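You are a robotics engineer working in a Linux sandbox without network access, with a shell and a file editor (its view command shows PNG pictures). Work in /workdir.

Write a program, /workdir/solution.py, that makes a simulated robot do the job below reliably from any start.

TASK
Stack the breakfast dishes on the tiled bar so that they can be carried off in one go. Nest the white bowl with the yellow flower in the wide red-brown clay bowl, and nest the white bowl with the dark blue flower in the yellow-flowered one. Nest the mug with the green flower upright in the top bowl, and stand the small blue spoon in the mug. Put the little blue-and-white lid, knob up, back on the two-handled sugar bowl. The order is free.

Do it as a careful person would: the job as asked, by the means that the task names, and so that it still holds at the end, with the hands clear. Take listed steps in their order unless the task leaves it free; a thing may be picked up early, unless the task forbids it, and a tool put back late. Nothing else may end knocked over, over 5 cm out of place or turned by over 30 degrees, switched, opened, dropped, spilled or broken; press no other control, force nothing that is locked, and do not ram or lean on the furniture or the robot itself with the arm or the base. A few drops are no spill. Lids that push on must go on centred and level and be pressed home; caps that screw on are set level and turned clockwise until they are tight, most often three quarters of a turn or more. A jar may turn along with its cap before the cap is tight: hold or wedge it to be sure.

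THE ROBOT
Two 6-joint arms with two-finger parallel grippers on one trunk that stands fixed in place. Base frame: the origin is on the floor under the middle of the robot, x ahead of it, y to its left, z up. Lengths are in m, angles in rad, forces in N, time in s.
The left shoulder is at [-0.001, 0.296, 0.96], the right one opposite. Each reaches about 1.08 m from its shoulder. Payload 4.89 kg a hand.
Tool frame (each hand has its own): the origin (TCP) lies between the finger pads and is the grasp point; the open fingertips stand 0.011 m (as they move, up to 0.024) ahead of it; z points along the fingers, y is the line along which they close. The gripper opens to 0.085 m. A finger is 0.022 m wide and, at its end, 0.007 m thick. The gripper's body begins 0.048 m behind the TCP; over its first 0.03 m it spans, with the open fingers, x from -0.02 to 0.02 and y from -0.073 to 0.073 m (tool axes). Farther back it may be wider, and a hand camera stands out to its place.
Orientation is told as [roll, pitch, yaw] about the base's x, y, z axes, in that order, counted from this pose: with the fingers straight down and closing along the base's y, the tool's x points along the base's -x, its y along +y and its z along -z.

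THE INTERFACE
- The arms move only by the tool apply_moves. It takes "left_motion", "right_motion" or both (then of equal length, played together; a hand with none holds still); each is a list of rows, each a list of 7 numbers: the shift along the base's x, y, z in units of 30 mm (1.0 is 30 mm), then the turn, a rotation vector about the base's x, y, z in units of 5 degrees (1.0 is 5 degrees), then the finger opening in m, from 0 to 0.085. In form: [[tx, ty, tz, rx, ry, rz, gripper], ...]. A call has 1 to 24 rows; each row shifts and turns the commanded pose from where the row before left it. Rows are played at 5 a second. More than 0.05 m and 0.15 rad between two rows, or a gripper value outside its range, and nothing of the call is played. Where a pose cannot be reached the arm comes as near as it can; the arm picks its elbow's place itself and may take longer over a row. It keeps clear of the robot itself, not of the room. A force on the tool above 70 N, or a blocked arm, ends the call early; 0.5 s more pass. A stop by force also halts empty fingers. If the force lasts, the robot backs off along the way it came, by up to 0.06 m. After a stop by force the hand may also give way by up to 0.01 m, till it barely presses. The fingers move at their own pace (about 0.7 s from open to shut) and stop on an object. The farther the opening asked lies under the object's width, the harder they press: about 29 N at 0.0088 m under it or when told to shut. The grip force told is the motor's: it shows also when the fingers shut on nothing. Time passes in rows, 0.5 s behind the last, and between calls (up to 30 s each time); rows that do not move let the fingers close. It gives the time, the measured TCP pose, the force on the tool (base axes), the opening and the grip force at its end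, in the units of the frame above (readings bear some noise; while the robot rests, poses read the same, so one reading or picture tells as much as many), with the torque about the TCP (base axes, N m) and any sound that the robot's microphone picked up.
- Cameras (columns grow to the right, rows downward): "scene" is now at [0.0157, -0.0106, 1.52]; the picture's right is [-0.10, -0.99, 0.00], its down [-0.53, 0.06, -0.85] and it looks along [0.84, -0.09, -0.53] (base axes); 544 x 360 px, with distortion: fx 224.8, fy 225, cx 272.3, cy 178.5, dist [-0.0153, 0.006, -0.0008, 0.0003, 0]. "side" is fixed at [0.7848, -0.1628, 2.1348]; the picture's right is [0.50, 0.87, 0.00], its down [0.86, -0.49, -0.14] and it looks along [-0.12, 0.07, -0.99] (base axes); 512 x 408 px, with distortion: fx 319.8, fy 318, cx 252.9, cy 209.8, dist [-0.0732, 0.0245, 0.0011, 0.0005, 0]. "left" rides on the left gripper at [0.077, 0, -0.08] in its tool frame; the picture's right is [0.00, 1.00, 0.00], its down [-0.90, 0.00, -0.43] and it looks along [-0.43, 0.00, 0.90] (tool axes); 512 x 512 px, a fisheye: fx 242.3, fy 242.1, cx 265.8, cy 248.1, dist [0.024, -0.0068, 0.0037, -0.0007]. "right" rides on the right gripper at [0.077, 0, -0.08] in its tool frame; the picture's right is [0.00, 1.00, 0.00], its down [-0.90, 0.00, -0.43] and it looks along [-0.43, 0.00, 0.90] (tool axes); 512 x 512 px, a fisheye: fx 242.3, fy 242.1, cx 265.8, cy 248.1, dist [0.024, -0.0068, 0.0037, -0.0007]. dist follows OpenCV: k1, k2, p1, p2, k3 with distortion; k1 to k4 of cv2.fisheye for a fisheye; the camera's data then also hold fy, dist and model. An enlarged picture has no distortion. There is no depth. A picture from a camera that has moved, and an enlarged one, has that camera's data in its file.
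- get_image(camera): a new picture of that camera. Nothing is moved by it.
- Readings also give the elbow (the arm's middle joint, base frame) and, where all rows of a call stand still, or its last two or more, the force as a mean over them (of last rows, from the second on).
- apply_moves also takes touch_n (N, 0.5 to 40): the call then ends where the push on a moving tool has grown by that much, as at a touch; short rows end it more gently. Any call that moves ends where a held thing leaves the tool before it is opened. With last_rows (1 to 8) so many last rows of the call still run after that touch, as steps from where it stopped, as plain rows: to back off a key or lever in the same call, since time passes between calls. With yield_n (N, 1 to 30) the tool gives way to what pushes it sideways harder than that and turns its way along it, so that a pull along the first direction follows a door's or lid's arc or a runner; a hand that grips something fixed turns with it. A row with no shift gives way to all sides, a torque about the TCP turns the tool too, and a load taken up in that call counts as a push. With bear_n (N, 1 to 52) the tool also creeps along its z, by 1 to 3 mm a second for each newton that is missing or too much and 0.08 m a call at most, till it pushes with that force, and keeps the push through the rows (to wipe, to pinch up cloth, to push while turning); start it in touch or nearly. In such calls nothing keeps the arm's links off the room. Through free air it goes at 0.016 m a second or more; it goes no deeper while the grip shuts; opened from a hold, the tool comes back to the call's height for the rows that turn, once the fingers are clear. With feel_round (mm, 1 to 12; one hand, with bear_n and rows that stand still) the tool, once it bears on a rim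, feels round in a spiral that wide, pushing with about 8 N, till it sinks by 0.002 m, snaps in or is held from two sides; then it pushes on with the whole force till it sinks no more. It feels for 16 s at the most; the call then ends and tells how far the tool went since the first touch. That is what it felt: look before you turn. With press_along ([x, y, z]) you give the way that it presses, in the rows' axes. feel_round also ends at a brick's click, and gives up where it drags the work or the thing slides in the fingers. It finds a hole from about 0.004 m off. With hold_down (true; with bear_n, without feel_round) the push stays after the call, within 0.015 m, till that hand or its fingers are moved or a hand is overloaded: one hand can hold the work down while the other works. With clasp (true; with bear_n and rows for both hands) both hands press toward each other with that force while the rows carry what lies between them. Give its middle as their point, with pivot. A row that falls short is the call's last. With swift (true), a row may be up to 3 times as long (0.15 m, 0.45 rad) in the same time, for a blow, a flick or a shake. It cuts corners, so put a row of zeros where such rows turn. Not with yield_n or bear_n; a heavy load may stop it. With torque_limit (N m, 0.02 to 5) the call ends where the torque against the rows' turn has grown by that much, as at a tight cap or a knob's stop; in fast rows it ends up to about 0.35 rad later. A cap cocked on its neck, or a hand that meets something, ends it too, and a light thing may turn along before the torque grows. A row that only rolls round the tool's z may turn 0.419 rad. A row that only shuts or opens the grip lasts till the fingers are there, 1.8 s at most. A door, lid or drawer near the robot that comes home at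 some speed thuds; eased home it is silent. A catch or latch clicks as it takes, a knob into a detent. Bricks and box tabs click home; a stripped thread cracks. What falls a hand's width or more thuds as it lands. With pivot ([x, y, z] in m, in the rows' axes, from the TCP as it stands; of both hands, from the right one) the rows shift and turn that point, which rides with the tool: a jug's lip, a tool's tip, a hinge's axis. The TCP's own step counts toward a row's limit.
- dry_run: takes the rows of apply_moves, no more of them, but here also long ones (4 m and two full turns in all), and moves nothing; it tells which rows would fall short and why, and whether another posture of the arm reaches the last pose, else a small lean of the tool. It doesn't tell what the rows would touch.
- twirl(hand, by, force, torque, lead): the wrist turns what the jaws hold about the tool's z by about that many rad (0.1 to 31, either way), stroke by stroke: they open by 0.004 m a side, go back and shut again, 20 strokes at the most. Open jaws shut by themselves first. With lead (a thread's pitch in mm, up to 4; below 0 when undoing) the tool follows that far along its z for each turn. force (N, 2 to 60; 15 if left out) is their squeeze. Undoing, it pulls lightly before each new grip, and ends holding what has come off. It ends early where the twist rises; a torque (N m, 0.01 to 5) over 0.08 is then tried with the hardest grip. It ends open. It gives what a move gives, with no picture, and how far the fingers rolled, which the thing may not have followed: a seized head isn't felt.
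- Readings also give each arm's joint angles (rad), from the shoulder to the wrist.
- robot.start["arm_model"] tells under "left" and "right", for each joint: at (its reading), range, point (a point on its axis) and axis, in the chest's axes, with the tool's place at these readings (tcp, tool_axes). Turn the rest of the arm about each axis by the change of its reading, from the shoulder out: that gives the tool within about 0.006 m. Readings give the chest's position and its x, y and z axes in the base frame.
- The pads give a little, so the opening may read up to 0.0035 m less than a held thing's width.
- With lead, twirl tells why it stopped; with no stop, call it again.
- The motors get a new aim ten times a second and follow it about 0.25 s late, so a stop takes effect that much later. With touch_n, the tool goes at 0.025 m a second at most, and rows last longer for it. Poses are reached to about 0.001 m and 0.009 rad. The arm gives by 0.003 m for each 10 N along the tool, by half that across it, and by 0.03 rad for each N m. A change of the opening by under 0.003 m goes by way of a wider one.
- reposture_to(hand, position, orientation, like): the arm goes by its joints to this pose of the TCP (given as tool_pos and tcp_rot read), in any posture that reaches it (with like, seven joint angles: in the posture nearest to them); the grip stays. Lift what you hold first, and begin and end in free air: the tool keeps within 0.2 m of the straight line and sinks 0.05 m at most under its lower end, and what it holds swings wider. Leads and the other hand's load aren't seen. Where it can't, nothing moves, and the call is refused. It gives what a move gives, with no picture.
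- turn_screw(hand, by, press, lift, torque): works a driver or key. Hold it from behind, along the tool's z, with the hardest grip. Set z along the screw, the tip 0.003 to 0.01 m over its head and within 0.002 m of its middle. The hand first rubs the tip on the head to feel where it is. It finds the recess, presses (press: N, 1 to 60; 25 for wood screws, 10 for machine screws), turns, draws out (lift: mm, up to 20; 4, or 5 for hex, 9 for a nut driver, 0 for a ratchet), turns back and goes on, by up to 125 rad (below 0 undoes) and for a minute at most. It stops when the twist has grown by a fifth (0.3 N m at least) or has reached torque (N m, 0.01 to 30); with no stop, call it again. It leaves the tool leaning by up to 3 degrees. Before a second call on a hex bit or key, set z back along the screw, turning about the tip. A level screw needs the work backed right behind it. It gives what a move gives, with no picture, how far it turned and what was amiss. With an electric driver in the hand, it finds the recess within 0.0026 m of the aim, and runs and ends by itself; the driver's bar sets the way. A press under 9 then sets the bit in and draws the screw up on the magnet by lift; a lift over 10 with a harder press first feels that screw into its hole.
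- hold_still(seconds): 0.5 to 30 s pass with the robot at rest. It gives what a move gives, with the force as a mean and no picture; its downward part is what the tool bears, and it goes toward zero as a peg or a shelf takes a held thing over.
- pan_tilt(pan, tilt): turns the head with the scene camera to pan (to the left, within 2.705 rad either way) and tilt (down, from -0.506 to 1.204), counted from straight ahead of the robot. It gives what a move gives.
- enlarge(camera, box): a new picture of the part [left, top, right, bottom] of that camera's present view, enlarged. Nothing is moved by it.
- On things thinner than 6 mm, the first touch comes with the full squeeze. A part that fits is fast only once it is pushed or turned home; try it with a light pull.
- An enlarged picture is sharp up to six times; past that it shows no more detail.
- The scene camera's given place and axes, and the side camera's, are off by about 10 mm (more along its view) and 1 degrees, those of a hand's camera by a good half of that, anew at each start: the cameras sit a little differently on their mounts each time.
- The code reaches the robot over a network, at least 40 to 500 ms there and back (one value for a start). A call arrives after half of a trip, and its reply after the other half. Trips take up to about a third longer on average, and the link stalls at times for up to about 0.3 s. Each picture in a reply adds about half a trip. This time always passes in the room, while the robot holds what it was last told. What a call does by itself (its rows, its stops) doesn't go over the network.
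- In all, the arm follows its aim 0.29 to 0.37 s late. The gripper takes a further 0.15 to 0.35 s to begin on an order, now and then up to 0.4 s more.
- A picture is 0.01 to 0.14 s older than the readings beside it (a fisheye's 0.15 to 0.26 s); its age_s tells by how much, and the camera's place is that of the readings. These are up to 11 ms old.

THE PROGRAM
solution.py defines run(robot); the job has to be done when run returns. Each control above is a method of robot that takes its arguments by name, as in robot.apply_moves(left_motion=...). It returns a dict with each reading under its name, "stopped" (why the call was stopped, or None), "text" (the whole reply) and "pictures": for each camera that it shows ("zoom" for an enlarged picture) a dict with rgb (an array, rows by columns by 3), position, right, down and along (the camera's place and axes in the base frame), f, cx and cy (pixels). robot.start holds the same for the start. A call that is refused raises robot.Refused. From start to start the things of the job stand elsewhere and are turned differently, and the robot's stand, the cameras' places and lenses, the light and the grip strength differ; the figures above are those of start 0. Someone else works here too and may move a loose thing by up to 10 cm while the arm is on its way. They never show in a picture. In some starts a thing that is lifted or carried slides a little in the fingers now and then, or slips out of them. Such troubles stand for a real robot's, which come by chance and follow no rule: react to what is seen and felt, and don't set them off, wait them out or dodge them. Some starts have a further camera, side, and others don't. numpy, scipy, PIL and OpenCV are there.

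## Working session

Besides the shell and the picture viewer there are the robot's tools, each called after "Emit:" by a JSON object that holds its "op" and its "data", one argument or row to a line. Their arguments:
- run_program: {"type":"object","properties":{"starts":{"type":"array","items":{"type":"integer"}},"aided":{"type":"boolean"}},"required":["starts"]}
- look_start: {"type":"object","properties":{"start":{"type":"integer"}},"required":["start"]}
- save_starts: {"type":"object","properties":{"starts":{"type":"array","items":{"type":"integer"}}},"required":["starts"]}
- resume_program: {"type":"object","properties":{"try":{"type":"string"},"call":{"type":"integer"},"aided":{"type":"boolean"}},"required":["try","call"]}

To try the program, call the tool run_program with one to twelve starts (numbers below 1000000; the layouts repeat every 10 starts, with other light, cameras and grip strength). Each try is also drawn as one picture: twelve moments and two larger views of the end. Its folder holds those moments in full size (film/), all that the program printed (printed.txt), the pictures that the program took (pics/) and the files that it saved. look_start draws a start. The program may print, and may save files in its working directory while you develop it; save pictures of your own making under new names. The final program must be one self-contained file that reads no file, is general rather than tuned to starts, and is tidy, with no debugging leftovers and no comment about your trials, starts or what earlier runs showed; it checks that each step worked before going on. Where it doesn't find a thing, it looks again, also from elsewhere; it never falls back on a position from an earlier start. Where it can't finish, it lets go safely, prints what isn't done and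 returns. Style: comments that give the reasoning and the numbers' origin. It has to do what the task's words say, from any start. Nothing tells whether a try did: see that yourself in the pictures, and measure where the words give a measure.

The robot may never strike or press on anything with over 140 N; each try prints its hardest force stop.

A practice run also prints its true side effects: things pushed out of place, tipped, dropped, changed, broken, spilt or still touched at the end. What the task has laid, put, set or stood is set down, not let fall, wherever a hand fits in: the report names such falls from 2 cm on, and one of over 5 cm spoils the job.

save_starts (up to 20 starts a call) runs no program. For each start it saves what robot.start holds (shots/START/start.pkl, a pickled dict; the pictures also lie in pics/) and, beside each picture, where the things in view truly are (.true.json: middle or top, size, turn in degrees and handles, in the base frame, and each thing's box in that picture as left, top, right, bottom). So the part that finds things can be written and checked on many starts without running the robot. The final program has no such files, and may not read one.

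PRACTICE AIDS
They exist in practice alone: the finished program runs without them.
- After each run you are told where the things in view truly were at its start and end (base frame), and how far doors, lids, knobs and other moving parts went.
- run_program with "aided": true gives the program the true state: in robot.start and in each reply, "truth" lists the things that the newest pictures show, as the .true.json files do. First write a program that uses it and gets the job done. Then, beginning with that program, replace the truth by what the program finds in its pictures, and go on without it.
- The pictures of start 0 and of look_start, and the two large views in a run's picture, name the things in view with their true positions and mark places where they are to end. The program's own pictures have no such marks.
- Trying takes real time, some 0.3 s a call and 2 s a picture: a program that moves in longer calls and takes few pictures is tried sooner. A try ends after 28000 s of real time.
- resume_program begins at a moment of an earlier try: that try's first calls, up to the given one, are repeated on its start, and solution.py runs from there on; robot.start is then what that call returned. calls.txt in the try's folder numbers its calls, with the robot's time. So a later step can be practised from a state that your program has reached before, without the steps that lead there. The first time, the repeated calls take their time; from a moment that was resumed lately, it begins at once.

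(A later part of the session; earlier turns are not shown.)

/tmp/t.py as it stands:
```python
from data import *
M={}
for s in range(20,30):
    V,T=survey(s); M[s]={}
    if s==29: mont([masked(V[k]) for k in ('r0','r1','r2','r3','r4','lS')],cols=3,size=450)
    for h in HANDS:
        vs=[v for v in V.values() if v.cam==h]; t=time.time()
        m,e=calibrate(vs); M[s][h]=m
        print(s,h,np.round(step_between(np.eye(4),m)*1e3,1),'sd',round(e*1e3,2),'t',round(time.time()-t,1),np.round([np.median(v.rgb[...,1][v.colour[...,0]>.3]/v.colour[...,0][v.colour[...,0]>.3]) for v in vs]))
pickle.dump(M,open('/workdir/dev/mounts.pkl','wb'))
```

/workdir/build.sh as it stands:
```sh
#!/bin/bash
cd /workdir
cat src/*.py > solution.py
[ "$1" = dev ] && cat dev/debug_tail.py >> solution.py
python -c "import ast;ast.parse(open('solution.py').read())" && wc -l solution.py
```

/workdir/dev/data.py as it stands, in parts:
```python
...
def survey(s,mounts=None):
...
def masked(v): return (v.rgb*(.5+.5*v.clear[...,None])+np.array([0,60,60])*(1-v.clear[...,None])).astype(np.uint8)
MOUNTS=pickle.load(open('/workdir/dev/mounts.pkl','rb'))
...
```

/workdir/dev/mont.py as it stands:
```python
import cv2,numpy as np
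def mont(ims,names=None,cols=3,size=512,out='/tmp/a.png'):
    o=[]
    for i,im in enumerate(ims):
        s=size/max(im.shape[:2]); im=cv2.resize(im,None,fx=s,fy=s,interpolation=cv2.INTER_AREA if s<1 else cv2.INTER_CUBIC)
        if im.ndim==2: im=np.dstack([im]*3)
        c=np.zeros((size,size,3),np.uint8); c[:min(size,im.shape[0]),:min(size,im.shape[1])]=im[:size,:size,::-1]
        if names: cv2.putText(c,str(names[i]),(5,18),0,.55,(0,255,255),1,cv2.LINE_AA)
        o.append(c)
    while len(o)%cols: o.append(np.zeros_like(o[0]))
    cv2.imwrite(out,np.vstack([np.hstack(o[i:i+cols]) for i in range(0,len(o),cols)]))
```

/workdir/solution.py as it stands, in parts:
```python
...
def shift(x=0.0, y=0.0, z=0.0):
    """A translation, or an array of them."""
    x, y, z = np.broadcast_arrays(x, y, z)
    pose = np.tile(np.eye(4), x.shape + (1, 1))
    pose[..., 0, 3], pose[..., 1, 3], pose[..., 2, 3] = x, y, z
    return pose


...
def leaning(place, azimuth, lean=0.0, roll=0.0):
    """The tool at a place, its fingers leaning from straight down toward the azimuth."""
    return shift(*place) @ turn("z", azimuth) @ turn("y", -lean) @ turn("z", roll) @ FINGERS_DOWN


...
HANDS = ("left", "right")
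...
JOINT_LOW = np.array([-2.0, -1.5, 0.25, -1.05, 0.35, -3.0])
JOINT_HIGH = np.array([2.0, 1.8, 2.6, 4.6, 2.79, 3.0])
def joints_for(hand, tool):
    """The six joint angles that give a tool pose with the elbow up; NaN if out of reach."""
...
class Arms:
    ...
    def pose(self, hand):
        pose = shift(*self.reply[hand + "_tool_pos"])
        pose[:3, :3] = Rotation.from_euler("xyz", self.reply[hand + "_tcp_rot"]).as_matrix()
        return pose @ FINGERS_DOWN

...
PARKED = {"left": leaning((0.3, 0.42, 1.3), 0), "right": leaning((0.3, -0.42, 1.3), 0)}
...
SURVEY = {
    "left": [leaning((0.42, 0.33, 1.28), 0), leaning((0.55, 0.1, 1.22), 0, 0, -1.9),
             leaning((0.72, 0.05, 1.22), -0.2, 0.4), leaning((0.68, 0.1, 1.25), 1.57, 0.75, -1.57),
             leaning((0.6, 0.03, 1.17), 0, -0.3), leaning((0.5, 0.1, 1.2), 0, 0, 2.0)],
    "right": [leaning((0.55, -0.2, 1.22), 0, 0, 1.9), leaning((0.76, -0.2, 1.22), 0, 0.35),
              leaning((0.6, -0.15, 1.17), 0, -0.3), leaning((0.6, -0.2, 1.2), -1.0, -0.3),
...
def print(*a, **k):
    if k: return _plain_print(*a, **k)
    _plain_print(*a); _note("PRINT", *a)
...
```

```bash
cd /workdir && cat src/70_job.py; cat dev/debug_tail.py; cat dev/t.py; cat dev/data.py
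```

```text
# ---------------------------------------------------------------------------
# The job
# ---------------------------------------------------------------------------

STEPS = [("yellow", "clay"), ("blue", "yellow"), ("lid", "sugar"), ("mug", "blue"), ("spoon", "mug")]
WORDS = {"clay": "clay bowl", "yellow": "yellow-flowered bowl", "blue": "blue-flowered bowl",
         "mug": "mug", "spoon": "spoon", "lid": "lid", "sugar": "sugar bowl"}
# The likeness from which a match is believed: between that of the thing and of its surroundings.
CONVINCING = {"clay": 0.45, "yellow": 0.42, "blue": 0.42, "mug": 0.38, "sugar": 0.4, "lid": 0.34,
              "spoon": 0.55}

PARKED = {"left": leaning((0.3, 0.42, 1.3), 0), "right": leaning((0.3, -0.42, 1.3), 0)}
# Views that cover the bar from well above the dishes. Calibration needs them to differ
# both in turn and in lean. The left hand's fourth one shows the ornaments from the side.
SURVEY = {
    "left": [leaning((0.42, 0.33, 1.28), 0), leaning((0.55, 0.1, 1.22), 0, 0, -1.9),
             leaning((0.72, 0.05, 1.22), -0.2, 0.4), leaning((0.68, 0.1, 1.25), 1.57, 0.75, -1.57),
             leaning((0.6, 0.03, 1.17), 0, -0.3), leaning((0.5, 0.1, 1.2), 0, 0, 2.0)],
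    "right": [leaning((0.55, -0.2, 1.22), 0, 0, 1.9), leaning((0.76, -0.2, 1.22), 0, 0.35),
              leaning((0.6, -0.15, 1.17), 0, -0.3), leaning((0.6, -0.2, 1.2), -1.0, -0.3),
              leaning((0.5, -0.2, 1.2), 0, 0, -2.0)],
}


def raised(pose, height):
    return shift(z=height) @ pose


class Job:
    def __init__(self, robot):
        self.arms = Arms(robot)
        self.at = {}       # where each resting thing was last seen
        self.inside = {}   # what each stacked thing rests in
        self.held = None   # (hand, name)
        self.grip = None   # the held thing's pose in the tool's frame
        self.taken_from = None
        self.handle = np.zeros(len(AZIMUTHS))  # evidence for the mug's handle, in the mug's frame
        self.ornaments, self.leaves = [], []

    # -- Getting about --------------------------------------------------------

    def stack_of(self, name):
        """The thing, and all that is nested with it."""
        def bottom(thing):
            return bottom(self.inside[thing]) if thing in self.inside else thing
        return [thing for thing in self.at if bottom(thing) == bottom(name)]

    def room(self, hand, handled=None, without=None):
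        """The obstacles for one hand, with the other arm parked."""
        other = HANDS[1 - HANDS.index(hand)]
        idle = np.concatenate(body_balls(other, joints_for(other, PARKED[other]), 0.085))
        posts = self.ornaments + [MAST] + [(x, y, r, z - r, z + r) for x, y, z, r in idle]
        near = self.stack_of(handled) if handled else []
        things = {name: post_round(name, pose) for name, pose in self.at.items() if name != without}
        return Room(hand, posts + [post for name, post in things.items() if name not in near],
                    [post for name, post in things.items() if name in near], self.leaves)

    def travel(self, hand, goal):
        """Go to a pose by a clear route, with whatever the hand holds."""
        load, level, opening = None, False, max(self.arms.opening[hand], self.arms.width(hand))
        if self.held and self.held[0] == hand:
            load, level = transform(self.grip, SHAPES[self.held[1]].bounds()), self.held[1] != "spoon"
        path = self.room(hand).route(self.arms.pose(hand), goal, opening, load, level)
        if path is None:
            raise Setback(f"the {hand} hand has no clear way")
        self.arms.follow(hand, path, 0.038 if load is None else 0.026)

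    def park(self, hand):
        if np.linalg.norm(step_between(self.arms.pose(hand), PARKED[hand])) > 0.03:
            self.travel(hand, PARKED[hand])

    def work_with(self, hand):
        self.park(HANDS[1 - HANDS.index(hand)])

    # -- Finding things -------------------------------------------------------

    def survey(self):
        """Calibrate both hand cameras, and find the dishes and the ornaments."""
        arms, start = self.arms, self.arms.robot.start
        shots = {hand: [(start["pictures"][hand], arms.pose(hand), arms.width(hand))] for hand in HANDS}
        # Nothing is known yet of what stands on the bar, so keep above all that may.
        self.ornaments = [(0.7, 0.0, 1.0, BAR, BAR + 0.14)]
        self.park("right")
        views = []
        for hand in HANDS:
            for pose in SURVEY[hand]:
                self.travel(hand, pose)
                shots[hand].append(arms.shoot(hand))
            if hand == "left":
                self.park(hand)
                head = arms.look_from_head(pan=0.3)
            arms.mount[hand], error = calibrate([arms.view(hand, shot) for shot in shots[hand]])
            views += [arms.view(hand, shot) for shot in shots[hand]]
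        self.ornaments, self.leaves = find_ornaments(views + [head])
        for name in SHAPES:
            found = search(name, views[1:5] + views[6:7] + views[8:10])
            if found and found[0][1] > 0.8 * CONVINCING[name]:
                self.at[name] = found[0][0]
        if "mug" in self.at:
            self.handle = sum(handle_evidence(view, self.at["mug"]) for view in views[:7])

    def sight(self, name, view):
        """Bring a resting thing's pose up to date from one view. Tells whether it showed."""
        was = self.at[name]
        on_bar = name not in self.inside and tilt_of(was) < 0.01
        spread = [0.006, 0.006, 0, 0, 0, 0.1] if on_bar else [0.006, 0.006, 0.002, 0.04, 0.04, 0.1]
        pose, like = refine(name, [view], was, spread * SHAPES[name].free, tries=150)
        # Someone may have moved it by up to 0.1 m.
        x, y, z = was[:3, 3]
        for other, other_like in search(name, [view], (x - 0.13, x + 0.13), (y - 0.13, y + 0.13), z):
            if other_like > like + 0.08:
                pose, like = other, other_like
        if like < CONVINCING[name]:
            return False
        if distance(pose, was) > 0.012:
            print(f"The {WORDS[name]} has moved by {100 * distance(pose, was):.0f} cm.")
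            for thing in self.stack_of(name):
                self.at[thing] = shift(*(pose - was)[:2, 3]) @ self.at[thing]
            if name == "mug":
                self.handle = 0 * self.handle
        self.at[name] = pose
        if name == "mug":
            self.handle = self.handle + handle_evidence(view, pose)
        return True

    def check_grip(self, view):
        """See how the held thing sits between the fingers now, and hide it from the view."""
        hand, name = self.held
        tool = self.arms.pose(hand)
        # The pads fix it across the jaws; it may slide along them and swing between them.
        pose, like = refine(name, [view], tool @ self.grip, [0.004, 0.0015, 0.004, 0.05, 0.1, 0.03],
                            pivot=tool @ shift(z=0.018), tries=400)
        if like < CONVINCING[name]:
            raise Setback(f"the {WORDS[name]} does not show in the fingers")
        self.grip = np.linalg.inv(tool) @ pose
        view.hide(transform(pose, SHAPES[name].outline(margin=0.003)))

    # -- Planning -------------------------------------------------------------

    def over(self, name, target):
        """How far above its seat a thing clears the rim of its target by 25 mm."""
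        if target is None:
            return 0.04
        return SHAPES[target].height + 0.025 - (0.005 if name == "spoon" else HANDLING[name].seat[2, 3])

    def seat(self, name, target):
        """The thing's pose when put in its target: level, even if that stands a little askew."""
        pose = HANDLING[name].seat
        return shift(*transform(self.at[target], pose[2:3, 3] * UP[None])[0]) @ raised(pose, -pose[2, 3])

    def placings(self, hand, name, target, grip):
        """Tool poses that seat the thing held so, one for each azimuth, and their costs."""
        axis = shift(*self.at[target][:3, 3])
        tools = axis @ turn("z", AZIMUTHS) @ np.linalg.inv(axis) @ self.seat(name, target) @ np.linalg.inv(grip)
        stations = np.stack([tools, raised(tools, self.over(name, target)), self.backed_off(tools)], 1)
        return tools, self.room(hand, target, without=name).cost(stations, HANDLING[name].release)

    @staticmethod
    def backed_off(tool, way=0.07):
        return tool @ shift(z=-way)

    def choose_hold(self, name, target, keep_to=None):
        """The hand and the tool pose in the thing's frame that suit both taking and placing."""
        handling, best, least = HANDLING[name], None, np.inf
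        azimuths = np.zeros(1) if name == "spoon" else AZIMUTHS
        for hand, (hold, cost) in product(HANDS, handling.holds):
            holds = turn("z", azimuths) @ hold
            tools = self.at[name] @ holds
            stations = np.stack([tools, self.backed_off(tools), raised(tools, 0.05)], 1)
            cost = cost + self.room(hand, name).cost(stations, handling.opening)
            if name == "mug":  # at least 50 degrees away from the handle
                off = abs((azimuths - AZIMUTHS[np.argmax(self.handle)] + np.pi) % (2 * np.pi) - np.pi)
                cost = cost + np.where(off < np.radians(49), np.inf, 0)
            if not np.isfinite(cost).any():
                continue
            if keep_to:
                cost = cost + 0.5 * (hand != keep_to) + 0.3 * np.linalg.norm(
                    step_between(tools, self.arms.pose(hand))[:, 3:], axis=1)
            seats, seat_cost = self.placings(hand, name, target, np.linalg.inv(hold))
            twist = abs(joints_for(hand, tools)[:, None, 5] - joints_for(hand, seats)[:, 5])
            cost = cost + (seat_cost + 0.1 * np.nan_to_num(twist)).min(1)
            if cost.min() < least:
                best, least = (hand, holds[np.argmin(cost)]), cost.min()
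        return best

    # -- Taking and placing ---------------------------------------------------

    def take(self, name, target):
        arms, handling, hand = self.arms, HANDLING[name], None
        for _ in range(5):
            choice = self.choose_hold(name, target, keep_to=hand)
            if choice is None:
                raise Setback(f"no hand can take the {WORDS[name]} to the {WORDS[target]}")
            (hand, hold), planned, handle = choice, self.at[name], np.argmax(self.handle)
            self.work_with(hand)
            arms.opening[hand] = handling.opening
            self.travel(hand, self.backed_off(planned @ hold))
            if not self.sight(name, arms.look(hand)):
                raise Setback(f"the {WORDS[name]} is not where it was")
            if np.linalg.norm(step_between(planned, self.at[name]) / [1, 1, 1, 9, 9, 9]) > 0.015:
                continue
            if name == "mug" and np.cos(AZIMUTHS[handle] - AZIMUTHS[np.argmax(self.handle)]) < 0.97:
                continue
            # In, ready to stop at a touch, and a last look before the fingers shut.
            planned = self.at[name]
            arms.trim(hand, self.backed_off(planned @ hold, 0.04))
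            goal = raised(planned @ hold, 0.005 if name == "spoon" else 0)
            touched = arms.slide(hand, goal, 0.005, touch=2.5)
            if not touched and self.sight(name, arms.look(hand)) and distance(planned, self.at[name]) < 0.005:
                break
            arms.slide(hand, self.backed_off(goal))
        else:
            raise Setback(f"the fingers could not be set round the {WORDS[name]}")
        goal = self.at[name] @ hold
        if name == "spoon":  # only 3 mm thick: the fingertips have to be right on the bar
            arms.trim(hand, raised(goal, 0.004))
            arms.slide(hand, raised(goal, -0.006), 0.001, touch=2)
        else:
            arms.trim(hand, goal)
        arms.fingers(hand, 0)
        if not handling.widths[0] < arms.width(hand) < handling.widths[1]:
            width = arms.width(hand)
            arms.fingers(hand, handling.opening)
            arms.slide(hand, self.backed_off(arms.pose(hand)))
            raise Setback(f"the fingers shut to {1000 * width:.0f} mm on the {WORDS[name]}")
        self.taken_from = self.at.pop(name)
        self.inside.pop(name, None)
        self.held, self.grip = (hand, name), np.linalg.inv(arms.pose(hand)) @ self.taken_from
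        arms.slide(hand, raised(arms.pose(hand), 0.04), 0.008)
        self.check_grip(arms.look(hand))

    def aim(self, name, target):
        """The tool pose that seats the held thing, turned as little as may be from the present one."""
        tool = self.arms.pose(self.held[0])
        now, seat = tool @ self.grip, self.seat(name, target)
        m = now[:3, :3] @ seat[:3, :3].T
        axis = shift(*self.at[target][:3, 3]) if name == "spoon" else shift(*seat[:3, 3])
        spin = turn("z", np.arctan2(m[1, 0] - m[0, 1], m[0, 0] + m[1, 1]))
        return axis @ spin @ np.linalg.inv(axis) @ seat @ np.linalg.inv(self.grip)

    def place(self, target):
        arms, (hand, name) = self.arms, self.held
        for _ in range(5):
            tools, cost = self.placings(hand, name, target, self.grip)
            cost = cost + 0.1 * np.nan_to_num(abs(joints_for(hand, tools)[:, 5] - joints_for(hand, arms.pose(hand))[5]))
            if not np.isfinite(cost).any():
                raise Setback(f"the {WORDS[target]} is out of the {hand} hand's reach")
            planned = self.at[target]
            self.travel(hand, raised(tools[np.argmin(cost)], self.over(name, target)))
            view = arms.look(hand)
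            self.check_grip(view)
            if not self.sight(target, view):
                raise Setback(f"the {WORDS[target]} is not where it was")
            if distance(planned, self.at[target]) > 0.02:
                continue
            goal, planned = self.aim(name, target), self.at[target]
            arms.trim(hand, raised(goal, self.over(name, target)))
            touched = arms.slide(hand, raised(goal, 0.014), 0.005, touch=2)
            if not touched:
                view = arms.look(hand)
                self.check_grip(view)
                self.sight(target, view)
                if distance(planned, self.at[target]) < 0.008:
                    goal = self.aim(name, target)
                    arms.trim(hand, raised(goal, 0.011))
                    arms.slide(hand, raised(goal, -0.008), 0.0015, touch=1.5 if name in ("lid", "spoon") else 2)
                    self.high = arms.pose(hand)[2, 3] - goal[2, 3]
                    if self.high < 0.004:
                        break
            arms.slide(hand, raised(arms.pose(hand), goal[2, 3] + self.over(name, target) - arms.pose(hand)[2, 3]), 0.008)
        else:
            raise Setback(f"the {WORDS[name]} would not go into the {WORDS[target]}")
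        self.let_go()
        self.inside[name] = target

    def let_go(self):
        arms, (hand, name) = self.arms, self.held
        tool = arms.pose(hand)
        self.at[name], self.held = tool @ self.grip, None
        arms.fingers(hand, HANDLING[name].release)
        arms.slide(hand, self.backed_off(tool, 0.025), 0.005)
        arms.slide(hand, self.backed_off(tool))
        self.last_hand = hand

    def verify(self, name, target):
        view = self.arms.look(self.last_hand)
        if name == "spoon":
            return
        seen = self.sight(name, view)
        off = np.linalg.inv(self.at[target]) @ self.at[name]
        print(name, seen, np.round(off[:3, 3], 4), round(np.degrees(tilt_of(self.at[name])), 1), round(self.high, 4))


def run(robot):
    job = Job(robot)
    job.survey()
    for name, target in STEPS:
        for _ in range(3):
            try:
                job.take(name, target)
                job.place(target)
                job.verify(name, target)
                break
            except Setback as setback:
                print(setback)
                if job.held:
                    return
    for hand in HANDS:
        job.park(hand)


# ---- development recorder (not part of the program) ----
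import pickle as _pickle, time as _time, traceback as _traceback, sys as _sys
_LOG = open("trace.txt", "w", buffering=1)
_STATE = {"truth": [], "time": 0, "n": 0, "pic": -1}
_RECORD = open("record.pkl", "wb")
def _note(*a):
    print(f"[{_STATE['n']:3d} {_STATE['time']:5.1f}]", *a, file=_LOG)
_plain_print = print
def print(*a, **k):
    if k: return _plain_print(*a, **k)
    _plain_print(*a); _note("PRINT", *a)
class _Robot:
    def __init__(s, r):
        s._r = r; s.start = r.start; s.Refused = r.Refused; _pickle.dump(("start", {}, r.start), _RECORD)
    def __getattr__(s, n):
        def call(**k):
            rep = getattr(s._r, n)(**k); _STATE["n"] += 1
            _STATE["time"] = rep.get("time", _STATE["time"])
            _pickle.dump((n, k, rep), _RECORD); _RECORD.flush()
            if rep.get("pictures"): _STATE["truth"] = rep.get("truth", []); _STATE["pic"] = _STATE["n"]
            if n == "apply_moves":
                h = "left" if "left_motion" in k else "right"
                _note(h, len(k[h + "_motion"]), "rows", k.get("touch_n", ""), rep[h + "_tool_pos"], "F", rep.get(h + "_mean force", rep[h + "_force"]), "T", rep[h + "_ft_torque"], "w", rep[h + "_grip_width"], rep[h + "_finger_force"], (rep["stopped"] or "")[:90], rep.get("sound") or rep.get("sounds") or "")
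            return rep
        return call
_NAMES = dict(clay="clay bowl", yellow="talavera bowl", blue="talavera bowl", mug="talavera mug", sugar="sugar bowl", lid="sugar bowl lid", spoon="enamel spoon")
_MID = dict(clay=.025, yellow=.029, blue=.029, mug=.004, sugar=.045, lid=.034, spoon=.002)
def _vs_truth(name, pose):
    p = (pose @ shift(z=_MID[name]))[:3, 3]; key = "top" if name == "mug" else "centre"
    T = [t for t in _STATE["truth"] if t["name"] == _NAMES[name] and key in t]
    out = f"at {np.round(pose[:3, 3], 4)} tilt {np.degrees(tilt_of(pose)):.1f}"
    if T:
        t = min(T, key=lambda t: np.linalg.norm(p - t[key])); out += f" ERR {np.round((p - t[key]) * 1e3, 1)} truetilt {t.get('tilt')}"
    return out
_refine = refine
_FITS = open("fits.pkl", "wb")
def refine(name, views, start, spread, **k):
    pose, like = _refine(name, views, start, spread, **k)
    caller = _sys._getframe(1).f_code.co_name
    if caller != "search" or like > .4:
        _note("  fit", caller, name, f"{like:.2f}", _vs_truth(name, pose))
    if caller != "search":
        _pickle.dump(dict(pic=_STATE["pic"], caller=caller, name=name, start=start, spread=spread, k=k, pose=pose, like=like, cam=views[-1].pose, clear=np.packbits(views[-1].clear)), _FITS); _FITS.flush()
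    return pose, like
_calibrate = calibrate
def calibrate(views):
    m, e = _calibrate(views); _note("mount", np.round(step_between(np.eye(4), m) * 1e3, 1), round(e * 1e3, 2)); return m, e
_find_ornaments = find_ornaments
def find_ornaments(views):
    a, b = _find_ornaments(views); _note("ornaments", len(a), np.round(np.min(a, 0)[:2], 2) if a else "", np.round(b[:1], 3)); return a, b
_run = run
def run(robot):
    t = _time.process_time()
    try:
        _run(_Robot(robot))
    finally:
        _note("cpu", round(_time.process_time() - t))
from data import *
np.set_printoptions(precision=2,suppress=True,linewidth=200)
class R: pass
for s in range(20,30):
    V,T=survey(s,MOUNTS[s]); L=pickle.load(open(f'/workdir/runs/006_start{s}/log.pkl','rb'))
    r=R(); r.start=L[0][1]; job=Job(r)
    job.ornaments=[(0.7, 0.0, 1.0, BAR, BAR + 0.14)]
    for h in HANDS:
        ps=[job.arms.pose(h)]+SURVEY[h]+[PARKED[h]]
        ok=[job.room(h).route(a,b,.085) is not None for a,b in zip(ps,ps[1:])]
        if not all(ok): print('survey',h,ok)
    job.ornaments,job.leaves=find_ornaments([v for k,v in V.items() if k!='s1']); job.at=dict(T)
    job.handle[0]=1
    t=time.time(); out=[]
    for name,target in STEPS:
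        c=job.choose_hold(name,target)
        if c is None: out.append(name+' NONE'); continue
        h,hold=c; tool=job.at[name]@hold; tools,cost=job.placings(h,name,target,np.linalg.inv(hold)); q=joints_for(h,tool)
        cost=cost+.1*np.nan_to_num(abs(joints_for(h,tools)[:,5]-q[5])); g=tools[np.argmin(cost)]
        r1=job.room(h).route(PARKED[h],job.backed_off(tool),HANDLING[name].opening)
        job.at.pop(name)
        r2=job.room(h).route(raised(tool,.04),raised(g,job.over(name,target)),.01,transform(np.linalg.inv(hold),SHAPES[name].bounds()),name!='spoon')
        job.at[name]=g@np.linalg.inv(hold); job.inside[name]=target
        r3=job.room(h).route(job.backed_off(g),PARKED[h],.02)
        az=lambda t:int(np.degrees(np.arctan2(t[1,2],t[0,2])))
        out.append(f"{name} {h[0]} lean{np.degrees(np.arccos(-tool[2,2])):.0f} az{az(tool)}>{az(g)} q6 {q[5]:.1f} c{cost.min():.1f} {'' if all(x is not None for x in (r1,r2,r3)) else [x is not None for x in (r1,r2,r3)]}")
    print(s,*out,round(time.time()-t),sep='|')
import sys,glob,pickle,time,os; sys.path.insert(0,'/workdir/dev')
from mont import mont
for f in sorted(glob.glob('/workdir/src/*.py')): exec(compile(open(f).read(),f,'exec'))
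def tool_of(rep,h):
    T=shift(*rep[h+'_tool_pos']); T[:3,:3]=Rotation.from_euler('xyz',rep[h+'_tcp_rot']).as_matrix(); return T@FINGERS_DOWN
def truth_of(L):
    T={}
    for n,r,_ in L:
        for t in r.get('truth',[]):
            nm=t['name']
            if 'top' in t and 'mug' in nm: T['mug']=shift(*t['top'][:2],BAR)@turn('z',np.radians(t.get('yaw',0)))
            if 'centre' not in t: continue
            k={'clay bowl':'clay','enamel spoon':'spoon','sugar bowl':'sugar','sugar bowl lid':'lid'}.get(nm)
            if nm=='talavera bowl': k='yellow' if t['centre'][0]<.72 else 'blue'
            if k: T[k]=shift(*t['centre'][:2],BAR)@turn('z',np.radians(t['yaw']))
    return T
def survey(s,mounts=None):
    L=pickle.load(open(f'/workdir/runs/006_start{s}/log.pkl','rb')); V={}
    for n,r,rep in L:
        for c,p in r['pictures'].items():
            if c=='side' or (n=='start' and c=='scene'): continue
            v=View(p,mounts[c] if mounts and c in mounts else np.eye(4)); v.cam=c
            if c in HANDS: v.hide_fingers(tool_of(rep,c),rep[c+'_grip_width'])
            V[c[0]+'S' if n=='start' else n]=v
    return V,truth_of(L)
def masked(v): return (v.rgb*(.5+.5*v.clear[...,None])+np.array([0,60,60])*(1-v.clear[...,None])).astype(np.uint8)
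MOUNTS=pickle.load(open('/workdir/dev/mounts.pkl','rb'))
ONBAR=[.01,.01,0,0,0,0]
def crop(v,name,pose,size=225):
    c=v.project(pose[None,:3,3]+[0,0,.03])[0]; k=int(max(30,v.focal[0]*.11/np.linalg.norm(pose[:3,3]-v.pose[:3,3])))
    s=size/(2*k); A=np.array([[s,0,size/2-s*c[0]],[0,s,size/2-s*c[1]]])
    im=cv2.warpAffine((masked(v)*.3+v.rgb*.7).astype(np.uint8),A,(size,size),flags=cv2.INTER_CUBIC); im=np.clip(im*1.3,0,255).astype(np.uint8)
    for p in v.project(transform(pose,SHAPES[name].outline()[np.arange(len(SHAPES[name].outline()))%(len(SHAPES[name].corners))==RIM[name]] if name!='spoon' else SHAPES[name].outline())):
        cv2.circle(im,tuple(np.int32((A@[*p,1])*16)),16,(255,0,255),-1,cv2.LINE_AA,4)
    return im
RIM=dict(clay=-2,yellow=-1,blue=-1,mug=3,sugar=2,lid=-1); RIM={k:v%len(SHAPES[k].corners) for k,v in RIM.items()}
def old():
    m=pickle.load(open('/workdir/dev/m0.pkl','rb')); V={}
    for run in('003','004','005'):
        h='right'
        for n,r,rep in pickle.load(open(f'/workdir/runs/{run}_start0/log.pkl','rb')):
            c=list(r['pictures'])[0]
            if run=='003':
                if n=='cl0': h='left'
                if n=='scene': continue
            elif c not in m: continue
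            else: h=c
            v=View(r['pictures'][c],nudge(m[h])); v.cam=h; v.tool=tool_of(rep,h); v.truth=r.get('truth'); v.zoom=c=='zoom'
            v.hide_fingers(v.tool,rep[h+'_grip_width']); V[run+n]=v
    return V
T0={k:shift(x,y,BAR)@turn('z',np.radians(a)) for k,(x,y,a) in dict(yellow=(.583,-.306,0),clay=(.598,-.053,0),blue=(.972,-.276,0),mug=(.487,.209,-172),spoon=(.664,.338,-129),lid=(.94,-.026,0),sugar=(.922,.153,0)).items()}
```

```bash
cd /workdir/dev && cat > /tmp/s.py <<'EOF'
import sys; sys.path.insert(0,'/workdir/dev')
from data import *
np.set_printoptions(precision=2,suppress=True,linewidth=200)
for p in SURVEY['left']+SURVEY['right']:
    pass
for h in HANDS:
    for p in SURVEY[h]+[PARKED[h]]: print(h,p[:3,3],joints_for(h,p))
print()
for place in [(0.68,0.1,1.25),(0.62,0.1,1.22),(0.6,0.05,1.2),(0.55,0.15,1.22),(.5,.1,1.22)]:
  for az,lean,roll in [(1.57,.75,-1.57),(1.57,.6,-1.57),(1.2,.75,-1.2),(1.2,.5,-1.57),(1.57,.5,-1.57),(1.57,.75,0),(1.2,.75,0),(1.57,.75,3.14),(1.2,.5,3.14),(1.2,.5,-3.14+.5)]:
    p=leaning(place,az,lean,roll); cam=p@shift(.077,0,-.08); look=p[:3,:3]@[-.43,0,.9]
    q=joints_for('left',p); m=np.minimum(q-JOINT_LOW,JOINT_HIGH-q).min()
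    print(place,az,lean,roll,q,round(m,2),'cam',cam[:3,3],look)
EOF
python /tmp/s.py; ls ../runs/006_start20; grep -n "l4\|l5\|l6\|leaning\|poses\|P *=" ../runs/006*/solution.py 2>/dev/null | head; ls ../runs
```

```text
left [0.42 0.33 1.28] [-0.12 -0.27  1.44  1.17  1.57 -0.12]
left [0.55 0.1  1.22] [ 0.35  0.21  1.14  1.35  1.57 -1.55]
left [0.72 0.05 1.22] [0.35 0.42 1.   1.82 1.63 0.14]
left [0.68 0.1  1.25] [0.49  nan  nan  nan 2.22 0.63]
left [0.6  0.03 1.17] [0.38 0.61 0.65 0.98 1.46 0.37]
left [0.5 0.1 1.2] [0.38 0.09 1.33 1.42 1.57 2.38]
left [0.3  0.42 1.3 ] [-0.59 -0.56  1.53  0.97  1.57 -0.59]
right [ 0.55 -0.2   1.22] [ 0.17  0.09  1.28  1.37  1.57 -1.73]
right [ 0.76 -0.2   1.22] [0.14 0.39 1.03 1.77 1.62 0.13]
right [ 0.6  -0.15  1.17] [0.21 0.43 0.93 1.06 1.51 0.2 ]
right [ 0.6 -0.2  1.2] [0.04 0.24 1.14 1.23 1.31 1.02]
right [ 0.5 -0.2  1.2] [ 0.19 -0.03  1.46  1.42  1.57  2.19]
right [ 0.3  -0.42  1.3 ] [-0.59 -0.56  1.53  0.97  1.57 -0.59]

(0.68, 0.1, 1.25) 1.57 0.75 -1.57 [0.49  nan  nan  nan 2.22 0.63] nan cam [0.6  0.05 1.31] [ 0.43  0.61 -0.66]
(0.68, 0.1, 1.25) 1.57 0.6 -1.57 [0.46  nan  nan  nan 2.1  0.54] nan cam [0.6  0.05 1.32] [ 0.43  0.51 -0.74]
(0.68, 0.1, 1.25) 1.2 0.75 -1.2 [0.52 0.65 0.55 1.06 2.31 0.57] 0.3 cam [0.59 0.06 1.29] [ 0.64  0.53 -0.55]
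(0.68, 0.1, 1.25) 1.2 0.5 -1.57 [0.45 0.63 0.51 1.1  2.07 0.09] 0.26 cam [0.59 0.09 1.32] [ 0.56  0.25 -0.79]
(0.68, 0.1, 1.25) 1.57 0.5 -1.57 [0.44  nan  nan  nan 2.02 0.49] nan cam [0.6  0.06 1.32] [ 0.43  0.43 -0.79]
(0.68, 0.1, 1.25) 1.57 0.75 0 [0.49  nan  nan  nan 2.22 2.2 ] nan cam [ 0.68 -0.01  1.26] [ 0.    0.93 -0.37]
(0.68, 0.1, 1.25) 1.2 0.75 0 [0.52 0.65 0.55 1.06 2.31 1.77] 0.3 cam [ 0.64 -0.    1.26] [ 0.34  0.87 -0.37]
(0.68, 0.1, 1.25) 1.57 0.75 3.14 [ 0.49   nan   nan   nan  2.22 -0.94] nan cam [0.68 0.1  1.36] [-0.    0.3  -0.95]
(0.68, 0.1, 1.25) 1.2 0.5 3.14 [ 0.45  0.63  0.51  1.1   2.07 -1.48] 0.26 cam [0.69 0.13 1.36] [ 0.02  0.05 -1.  ]
(0.68, 0.1, 1.25) 1.2 0.5 -2.64 [ 0.45  0.63  0.51  1.1   2.07 -0.98] 0.26 cam [0.65 0.13 1.35] [ 0.23  0.02 -0.97]
(0.62, 0.1, 1.22) 1.57 0.75 -1.57 [0.53 0.72 0.43 0.71 2.2  0.68] 0.18 cam [0.54 0.05 1.28] [ 0.43  0.61 -0.66]
(0.62, 0.1, 1.22) 1.57 0.6 -1.57 [0.5  0.64 0.55 0.87 2.09 0.58] 0.3 cam [0.54 0.05 1.29] [ 0.43  0.51 -0.74]
(0.62, 0.1, 1.22) 1.2 0.75 -1.2 [0.56 0.47 0.91 1.2  2.3  0.63] 0.49 cam [0.53 0.06 1.26] [ 0.64  0.53 -0.55]
(0.62, 0.1, 1.22) 1.2 0.5 -1.57 [0.49 0.43 0.9  1.27 2.07 0.14] 0.65 cam [0.53 0.09 1.29] [ 0.56  0.25 -0.79]
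(0.62, 0.1, 1.22) 1.57 0.5 -1.57 [0.47 0.58 0.62 0.96 2.01 0.53] 0.37 cam [0.54 0.06 1.29] [ 0.43  0.43 -0.79]
(0.62, 0.1, 1.22) 1.57 0.75 0 [0.53 0.72 0.43 0.71 2.2  2.25] 0.18 cam [ 0.62 -0.01  1.23] [ 0.    0.93 -0.37]
(0.62, 0.1, 1.22) 1.2 0.75 0 [0.56 0.47 0.91 1.2  2.3  1.83] 0.49 cam [ 0.58 -0.    1.23] [ 0.34  0.87 -0.37]
(0.62, 0.1, 1.22) 1.57 0.75 3.14 [ 0.53  0.72  0.43  0.71  2.2  -0.9 ] 0.18 cam [0.62 0.1  1.33] [-0.    0.3  -0.95]
(0.62, 0.1, 1.22) 1.2 0.5 3.14 [ 0.49  0.43  0.9   1.27  2.07 -1.44] 0.65 cam [0.63 0.13 1.33] [ 0.02  0.05 -1.  ]
(0.62, 0.1, 1.22) 1.2 0.5 -2.64 [ 0.49  0.43  0.9   1.27  2.07 -0.93] 0.65 cam [0.59 0.13 1.32] [ 0.23  0.02 -0.97]
(0.6, 0.05, 1.2) 1.57 0.75 -1.57 [0.6  0.8  0.32 0.64 2.17 0.76] 0.07 cam [ 0.52 -0.    1.26] [ 0.43  0.61 -0.66]
(0.6, 0.05, 1.2) 1.57 0.6 -1.57 [0.57 0.69 0.5  0.83 2.07 0.66] 0.25 cam [0.52 0.   1.27] [ 0.43  0.51 -0.74]
(0.6, 0.05, 1.2) 1.2 0.75 -1.2 [0.64 0.53 0.85 1.14 2.29 0.73] 0.5 cam [0.51 0.01 1.24] [ 0.64  0.53 -0.55]
(0.6, 0.05, 1.2) 1.2 0.5 -1.57 [0.57 0.48 0.87 1.24 2.06 0.23] 0.62 cam [0.51 0.04 1.27] [ 0.56  0.25 -0.79]
(0.6, 0.05, 1.2) 1.57 0.5 -1.57 [0.55 0.63 0.59 0.94 1.99 0.61] 0.34 cam [0.52 0.01 1.27] [ 0.43  0.43 -0.79]
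(0.6, 0.05, 1.2) 1.57 0.75 0 [0.6  0.8  0.32 0.64 2.17 2.33] 0.07 cam [ 0.6  -0.06  1.21] [ 0.    0.93 -0.37]
(0.6, 0.05, 1.2) 1.2 0.75 0 [0.64 0.53 0.85 1.14 2.29 1.93] 0.5 cam [ 0.56 -0.05  1.21] [ 0.34  0.87 -0.37]
(0.6, 0.05, 1.2) 1.57 0.75 3.14 [ 0.6   0.8   0.32  0.64  2.17 -0.82] 0.07 cam [0.6  0.05 1.31] [-0.    0.3  -0.95]
(0.6, 0.05, 1.2) 1.2 0.5 3.14 [ 0.57  0.48  0.87  1.24  2.06 -1.35] 0.62 cam [0.61 0.08 1.31] [ 0.02  0.05 -1.  ]
(0.6, 0.05, 1.2) 1.2 0.5 -2.64 [ 0.57  0.48  0.87  1.24  2.06 -0.84] 0.62 cam [0.57 0.08 1.3 ] [ 0.23  0.02 -0.97]
(0.55, 0.15, 1.22) 1.57 0.75 -1.57 [0.52 0.41 0.93 0.91 2.2  0.66] 0.59 cam [0.47 0.1  1.28] [ 0.43  0.61 -0.66]
(0.55, 0.15, 1.22) 1.57 0.6 -1.57 [0.48 0.35 0.99 1.03 2.1  0.56] 0.69 cam [0.47 0.1  1.29] [ 0.43  0.51 -0.74]
(0.55, 0.15, 1.22) 1.2 0.75 -1.2 [0.55 0.24 1.23 1.3  2.31 0.62] 0.48 cam [0.46 0.11 1.26] [ 0.64  0.53 -0.55]
(0.55, 0.15, 1.22) 1.2 0.5 -1.57 [0.47 0.2  1.22 1.36 2.07 0.11] 0.72 cam [0.46 0.14 1.29] [ 0.56  0.25 -0.79]
(0.55, 0.15, 1.22) 1.57 0.5 -1.57 [0.45 0.31 1.02 1.1  2.02 0.5 ] 0.77 cam [0.47 0.11 1.29] [ 0.43  0.43 -0.79]
(0.55, 0.15, 1.22) 1.57 0.75 0 [0.52 0.41 0.93 0.91 2.2  2.23] 0.59 cam [0.55 0.04 1.23] [ 0.    0.93 -0.37]
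(0.55, 0.15, 1.22) 1.2 0.75 0 [0.55 0.24 1.23 1.3  2.31 1.82] 0.48 cam [0.51 0.05 1.23] [ 0.34  0.87 -0.37]
(0.55, 0.15, 1.22) 1.57 0.75 3.14 [ 0.52  0.41  0.93  0.91  2.2  -0.91] 0.59 cam [0.55 0.15 1.33] [-0.    0.3  -0.95]
(0.55, 0.15, 1.22) 1.2 0.5 3.14 [ 0.47  0.2   1.22  1.36  2.07 -1.46] 0.72 cam [0.56 0.18 1.33] [ 0.02  0.05 -1.  ]
(0.55, 0.15, 1.22) 1.2 0.5 -2.64 [ 0.47  0.2   1.22  1.36  2.07 -0.96] 0.72 cam [0.52 0.18 1.32] [ 0.23  0.02 -0.97]
(0.5, 0.1, 1.22) 1.57 0.75 -1.57 [0.63 0.42 0.9  0.82 2.16 0.78] 0.63 cam [0.42 0.05 1.28] [ 0.43  0.61 -0.66]
(0.5, 0.1, 1.22) 1.57 0.6 -1.57 [0.59 0.35 0.97 0.96 2.06 0.68] 0.72 cam [0.42 0.05 1.29] [ 0.43  0.51 -0.74]
(0.5, 0.1, 1.22) 1.2 0.75 -1.2 [0.67 0.26 1.18 1.17 2.28 0.77] 0.51 cam [0.41 0.06 1.26] [ 0.64  0.53 -0.55]
(0.5, 0.1, 1.22) 1.2 0.5 -1.57 [0.59 0.2  1.2  1.28 2.06 0.25] 0.73 cam [0.41 0.09 1.29] [ 0.56  0.25 -0.79]
(0.5, 0.1, 1.22) 1.57 0.5 -1.57 [0.56 0.31 1.02 1.04 1.99 0.62] 0.77 cam [0.42 0.06 1.29] [ 0.43  0.43 -0.79]
(0.5, 0.1, 1.22) 1.57 0.75 0 [0.63 0.42 0.9  0.82 2.16 2.35] 0.63 cam [ 0.5  -0.01  1.23] [ 0.    0.93 -0.37]
(0.5, 0.1, 1.22) 1.2 0.75 0 [0.67 0.26 1.18 1.17 2.28 1.97] 0.51 cam [ 0.46 -0.    1.23] [ 0.34  0.87 -0.37]
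(0.5, 0.1, 1.22) 1.57 0.75 3.14 [ 0.63  0.42  0.9   0.82  2.16 -0.79] 0.63 cam [0.5  0.1  1.33] [-0.    0.3  -0.95]
(0.5, 0.1, 1.22) 1.2 0.5 3.14 [ 0.59  0.2   1.2   1.28  2.06 -1.32] 0.73 cam [0.51 0.13 1.33] [ 0.02  0.05 -1.  ]
(0.5, 0.1, 1.22) 1.2 0.5 -2.64 [ 0.59  0.2   1.2   1.28  2.06 -0.82] 0.73 cam [0.47 0.13 1.32] [ 0.23  0.02 -0.97]
calls.txt
film
film.png
log.pkl
pics
printed.txt
solution.py
../runs/006_start20/solution.py:7:UP = np.array([0.0, 0.0, 1.0])
../runs/006_start20/solution.py:53:    """Evenly spaced poses from a to b, both included."""
../runs/006_start20/solution.py:62:def leaning(place, azimuth, lean=0.0, roll=0.0):
../runs/006_start20/solution.py:63:    """The tool at a place, its fingers leaning from straight down toward the azimuth."""
../runs/006_start20/solution.py:73:    """The horizontal distance between two poses."""
../runs/006_start20/solution.py:85:UPPER_ARM, FOREARM, WRIST_SIDE, WRIST_AHEAD, WRIST_TO_TCP = 0.425, 0.392, 0.134, 0.1, 0.242
../runs/006_start20/solution.py:144:    park={'left':leaning((.3,.42,1.3),0),'right':leaning((.3,-.42,1.3),0)}
../runs/006_start20/solution.py:147:        a.go('left',leaning(*p)); a.shot(f'l{k}','left')
../runs/006_start20/solution.py:150:    a.go('left',leaning((.35,.0,1.3),0))
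../runs/006_start20/solution.py:154:        a.go('right',leaning(*p),g=[.085,.04,.02,.0,.06][k]); a.shot(f'r{k}','right')
002_start0
003_start0
004_start0
005_start0
006_start20
006_start21
006_start22
006_start23
006_start24
006_start25
006_start26
006_start27
006_start28
006_start29
```

```bash
cd /workdir && sed -n 138,160p runs/006_start20/solution.py; cat > /tmp/s.py <<'EOF'
import sys; sys.path.insert(0,'/workdir/dev')
from data import *
np.set_printoptions(precision=2,suppress=True,linewidth=200)
V,T=survey(20,MOUNTS[20])
for k,v in V.items(): print(k,v.pose[:3,3],v.pose[:3,2])
mont([masked(v) for v in V.values()][:12],4,350) if 0 else None
EOF
python /tmp/s.py; cat dev/mont.py
```

```text
            if s.rep['stopped']: print('STOP',s.rep['stopped'])
        print(h,len(rows),np.round(step_between(s.pose(h),goal),4),np.round(qb,2),s.rep['time'])
    def shot(s,name,cam):
        r=s.r.get_image(camera=cam); s.log.append((name,r,s.rep))
def run(robot):
    a=A(robot)
    park={'left':leaning((.3,.42,1.3),0),'right':leaning((.3,-.42,1.3),0)}
    a.go('right',park['right'])
    for k,p in enumerate([((.42,.33,1.28),0,0,0),((.45,.2,1.3),1.2,.7,-1.3),((.55,.1,1.22),0,0,-1.9),((.72,.08,1.22),-.2,.45,0),((.6,.05,1.15),0,-.3,0),((.58,.1,1.2),1.,-.3,0),((.5,.1,1.2),0,0,2.)]):
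        a.go('left',leaning(*p)); a.shot(f'l{k}','left')
    a.go('left',park['left'])
    a.rep=robot.pan_tilt(pan=.0,tilt=.6); a.shot('s0','scene')
    a.go('left',leaning((.35,.0,1.3),0))
    a.rep=robot.pan_tilt(pan=.55,tilt=.5); a.shot('s1','scene')
    a.go('left',park['left'])
    for k,p in enumerate([((.55,-.2,1.22),0,0,1.9),((.74,-.2,1.22),0,.45,0),((.6,-.15,1.15),0,-.3,0),((.6,-.2,1.2),-1.,-.3,0),((.5,-.2,1.2),0,0,-2.)]):
        a.go('right',leaning(*p),g=[.085,.04,.02,.0,.06][k]); a.shot(f'r{k}','right')
    pickle.dump(a.log,open('log.pkl','wb'))
rS [ 0.35 -0.21  1.33] [ 0.43 -0.   -0.9 ]
lS [0.3  0.11 1.36] [ 0.43  0.   -0.9 ]
l0 [0.34 0.33 1.36] [ 0.43  0.   -0.9 ]
l1 [0.36 0.16 1.35] [ 0.63  0.48 -0.61]
l2 [0.57 0.17 1.3 ] [-0.13 -0.41 -0.9 ]
l3 [0.62 0.1  1.26] [ 0.76 -0.16 -0.63]
l4 [0.56 0.05 1.25] [ 0.14  0.   -0.99]
l5 [0.56 0.06 1.3 ] [ 0.08  0.12 -0.99]
l6 [0.53 0.03 1.28] [-0.18  0.39 -0.9 ]
s0 [ 0.01 -0.    1.52] [ 0.82 -0.   -0.57]
s1 [0.   0.05 1.53] [ 0.75  0.46 -0.48]
r0 [ 0.58 -0.28  1.3 ] [-0.14  0.41 -0.9 ]
r1 [ 0.64 -0.21  1.26] [ 0.78  0.   -0.63]
r2 [ 0.55 -0.16  1.25] [ 0.14 -0.   -0.99]
r3 [ 0.57 -0.16  1.3 ] [ 0.07 -0.12 -0.99]
r4 [ 0.53 -0.13  1.28] [-0.18 -0.39 -0.9 ]
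import cv2,numpy as np
def mont(ims,names=None,cols=3,size=512,out='/tmp/a.png'):
    o=[]
    for i,im in enumerate(ims):
        s=size/max(im.shape[:2]); im=cv2.resize(im,None,fx=s,fy=s,interpolation=cv2.INTER_AREA if s<1 else cv2.INTER_CUBIC)
        if im.ndim==2: im=np.dstack([im]*3)
        c=np.zeros((size,size,3),np.uint8); c[:min(size,im.shape[0]),:min(size,im.shape[1])]=im[:size,:size,::-1]
        if names: cv2.putText(c,str(names[i]),(5,18),0,.55,(0,255,255),1,cv2.LINE_AA)
        o.append(c)
    while len(o)%cols: o.append(np.zeros_like(o[0]))
    cv2.imwrite(out,np.vstack([np.hstack(o[i:i+cols]) for i in range(0,len(o),cols)]))
```

```bash
cd /workdir && python - <<'EOF'
import re
p='src/70_job.py'; s=open(p).read()
old=s[s.index("SURVEY = {"):s.index('    "right": [leaning((0.55')]
new='''SURVEY = {
    "left": [leaning((0.42, 0.33, 1.28), 0), leaning((0.47, 0.18, 1.28), 1.2, 0.7, -1.3),
             leaning((0.55, 0.1, 1.22), 0, 0, -1.9), leaning((0.72, 0.05, 1.22), -0.2, 0.4),
             leaning((0.6, 0.03, 1.17), 0, -0.3), leaning((0.5, 0.1, 1.2), 0, 0, 2.0)],
'''
s=s.replace(old,new).replace("left hand's fourth one","left hand's second one").replace("views[1:5] + views[6:7] + views[8:10]","views[1:5] + views[6:7] + views[8:10]")
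open(p,'w').write(s)
EOF
cd dev && sed -i 's/range(20,30)/map(int,sys.argv[1:])/' t.py && python t.py 20 29 && cd .. && ./build.sh dev
```

```text
20|yellow l lean44 az-45>-30 q6 1.6 c0.7 |blue r lean44 az3>20 q6 -1.6 c0.6 |lid l lean35 az-25>-10 q6 -0.1 c0.4 |mug l lean0 az0>0 q6 0.1 c0.4 |spoon l lean0 az0>-29 q6 0.7 c0.9 |8
29|yellow r lean44 az145>170 q6 -1.3 c0.7 |blue r lean44 az-10>9 q6 -1.4 c0.8 |lid r lean35 az15>29 q6 -0.1 c0.5 |mug l lean0 az0>0 q6 0.1 c0.4 |spoon l lean15 az-55>-40 q6 1.2 c0.7 |9
1229 solution.py
```

Emit:
{"op": "run_program", "data": {
  "starts": [20,21],
  "aided": true
}}

```text
start 20: the program crashed; ended at 277 s after 109 calls; force stops 0; side effects: none; picture: runs/007_start20/film.png
truly, at the start (base frame, m): talavera bowl middle [0.583, -0.306, 0.969], turned 35.0 degrees; talavera bowl middle [0.972, -0.276, 0.969], turned -37.0 degrees; talavera mug middle [0.47, 0.206, 0.986], turned -172.0 degrees; enamel spoon middle [0.664, 0.338, 0.942], turned -129.0 degrees; talavera mug top [0.487, 0.209, 0.944], turned -172.0 degrees; sugar bowl lid middle [0.94, -0.026, 0.974], turned -15.0 degrees; sugar bowl middle [0.922, 0.153, 0.985], turned -34.0 degrees; clay bowl middle [0.598, -0.053, 0.965], turned 18.0 degrees
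truly, at the end (base frame, m): talavera bowl middle [0.598, -0.054, 0.983], turned 45.0 degrees; talavera bowl middle [0.596, -0.054, 0.998], turned -13.0 degrees; talavera mug middle [0.47, 0.206, 0.986], turned -172.0 degrees; enamel spoon middle [0.664, 0.338, 0.942], turned -129.0 degrees; talavera mug top [0.487, 0.209, 0.944], turned -172.0 degrees; sugar bowl lid middle [0.921, 0.153, 1.058], turned -8.0 degrees; sugar bowl middle [0.922, 0.153, 0.985], turned -34.0 degrees; ceramic elephant middle [0.92, 0.503, 1.041], turned -66.0 degrees; clay bowl middle [0.598, -0.053, 0.965], turned 18.0 degrees
yellow True [-0.0001  0.0002  0.0141] 0.6 0.0002
blue True [-0.0017 -0.0001  0.0148] 0.3 0.0007
lid True [-0.0013 -0.0002  0.0832] 1.3 0.0011
Traceback (most recent call last):
  File "solution.py", line 1227, in run
    _run(_Robot(robot))
    ~~~~^^^^^^^^^^^^^^^
  File "solution.py", line 1161, in run
    job.take(name, target)
    ~~~~~~~~^^^^^^^^^^^^^^
  File "solution.py", line 1052, in take
    choice = self.choose_hold(name, target, keep_to=hand)
  File "solution.py", line 1029, in choose_hold
    tools = self.at[name] @ holds
            ~~~~~~~^^^^^^
KeyError: 'mug'

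start 21: the program ran to its end; ended at 399 s after 157 calls; force stops 0; side effects: talavera mug is still touched; picture: runs/007_start21/film.png
truly, at the start (base frame, m): talavera bowl middle [0.514, -0.31, 0.969], turned 178.0 degrees; talavera bowl middle [0.923, -0.308, 0.969], turned -117.0 degrees; talavera mug middle [0.659, 0.197, 0.986], turned 26.0 degrees; enamel spoon middle [0.552, 0.242, 0.942], turned 83.0 degrees; talavera mug top [0.643, 0.19, 0.944], turned 26.0 degrees; sugar bowl lid middle [0.905, -0.069, 0.974], turned -66.0 degrees; sugar bowl middle [0.994, 0.22, 0.985], turned 90.0 degrees; clay bowl middle [0.543, -0.029, 0.965], turned 17.0 degrees
truly, at the end (base frame, m): talavera bowl middle [0.536, -0.034, 0.983], turned -165.0 degrees; talavera bowl middle [0.532, -0.037, 0.998], turned -84.0 degrees; talavera mug middle [0.539, -0.039, 1.088], turned -4.0 degrees; enamel spoon middle [0.552, 0.242, 0.942], turned 83.0 degrees; talavera mug top [0.513, -0.04, 1.051], turned -4.0 degrees; sugar bowl lid middle [0.994, 0.22, 1.058], turned -46.0 degrees; sugar bowl middle [0.994, 0.22, 0.985], turned 90.0 degrees; clay bowl middle [0.543, -0.029, 0.965], turned 17.0 degrees
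yellow True [-0.0012 -0.0002  0.0149] 0.4 0.001
blue True [-0.0008 -0.0007  0.0142] 0.3 -0.0016
lid True [-0.001  -0.0003  0.0828] 2.3 0.0013
the mug would not go into the blue-flowered bowl
```

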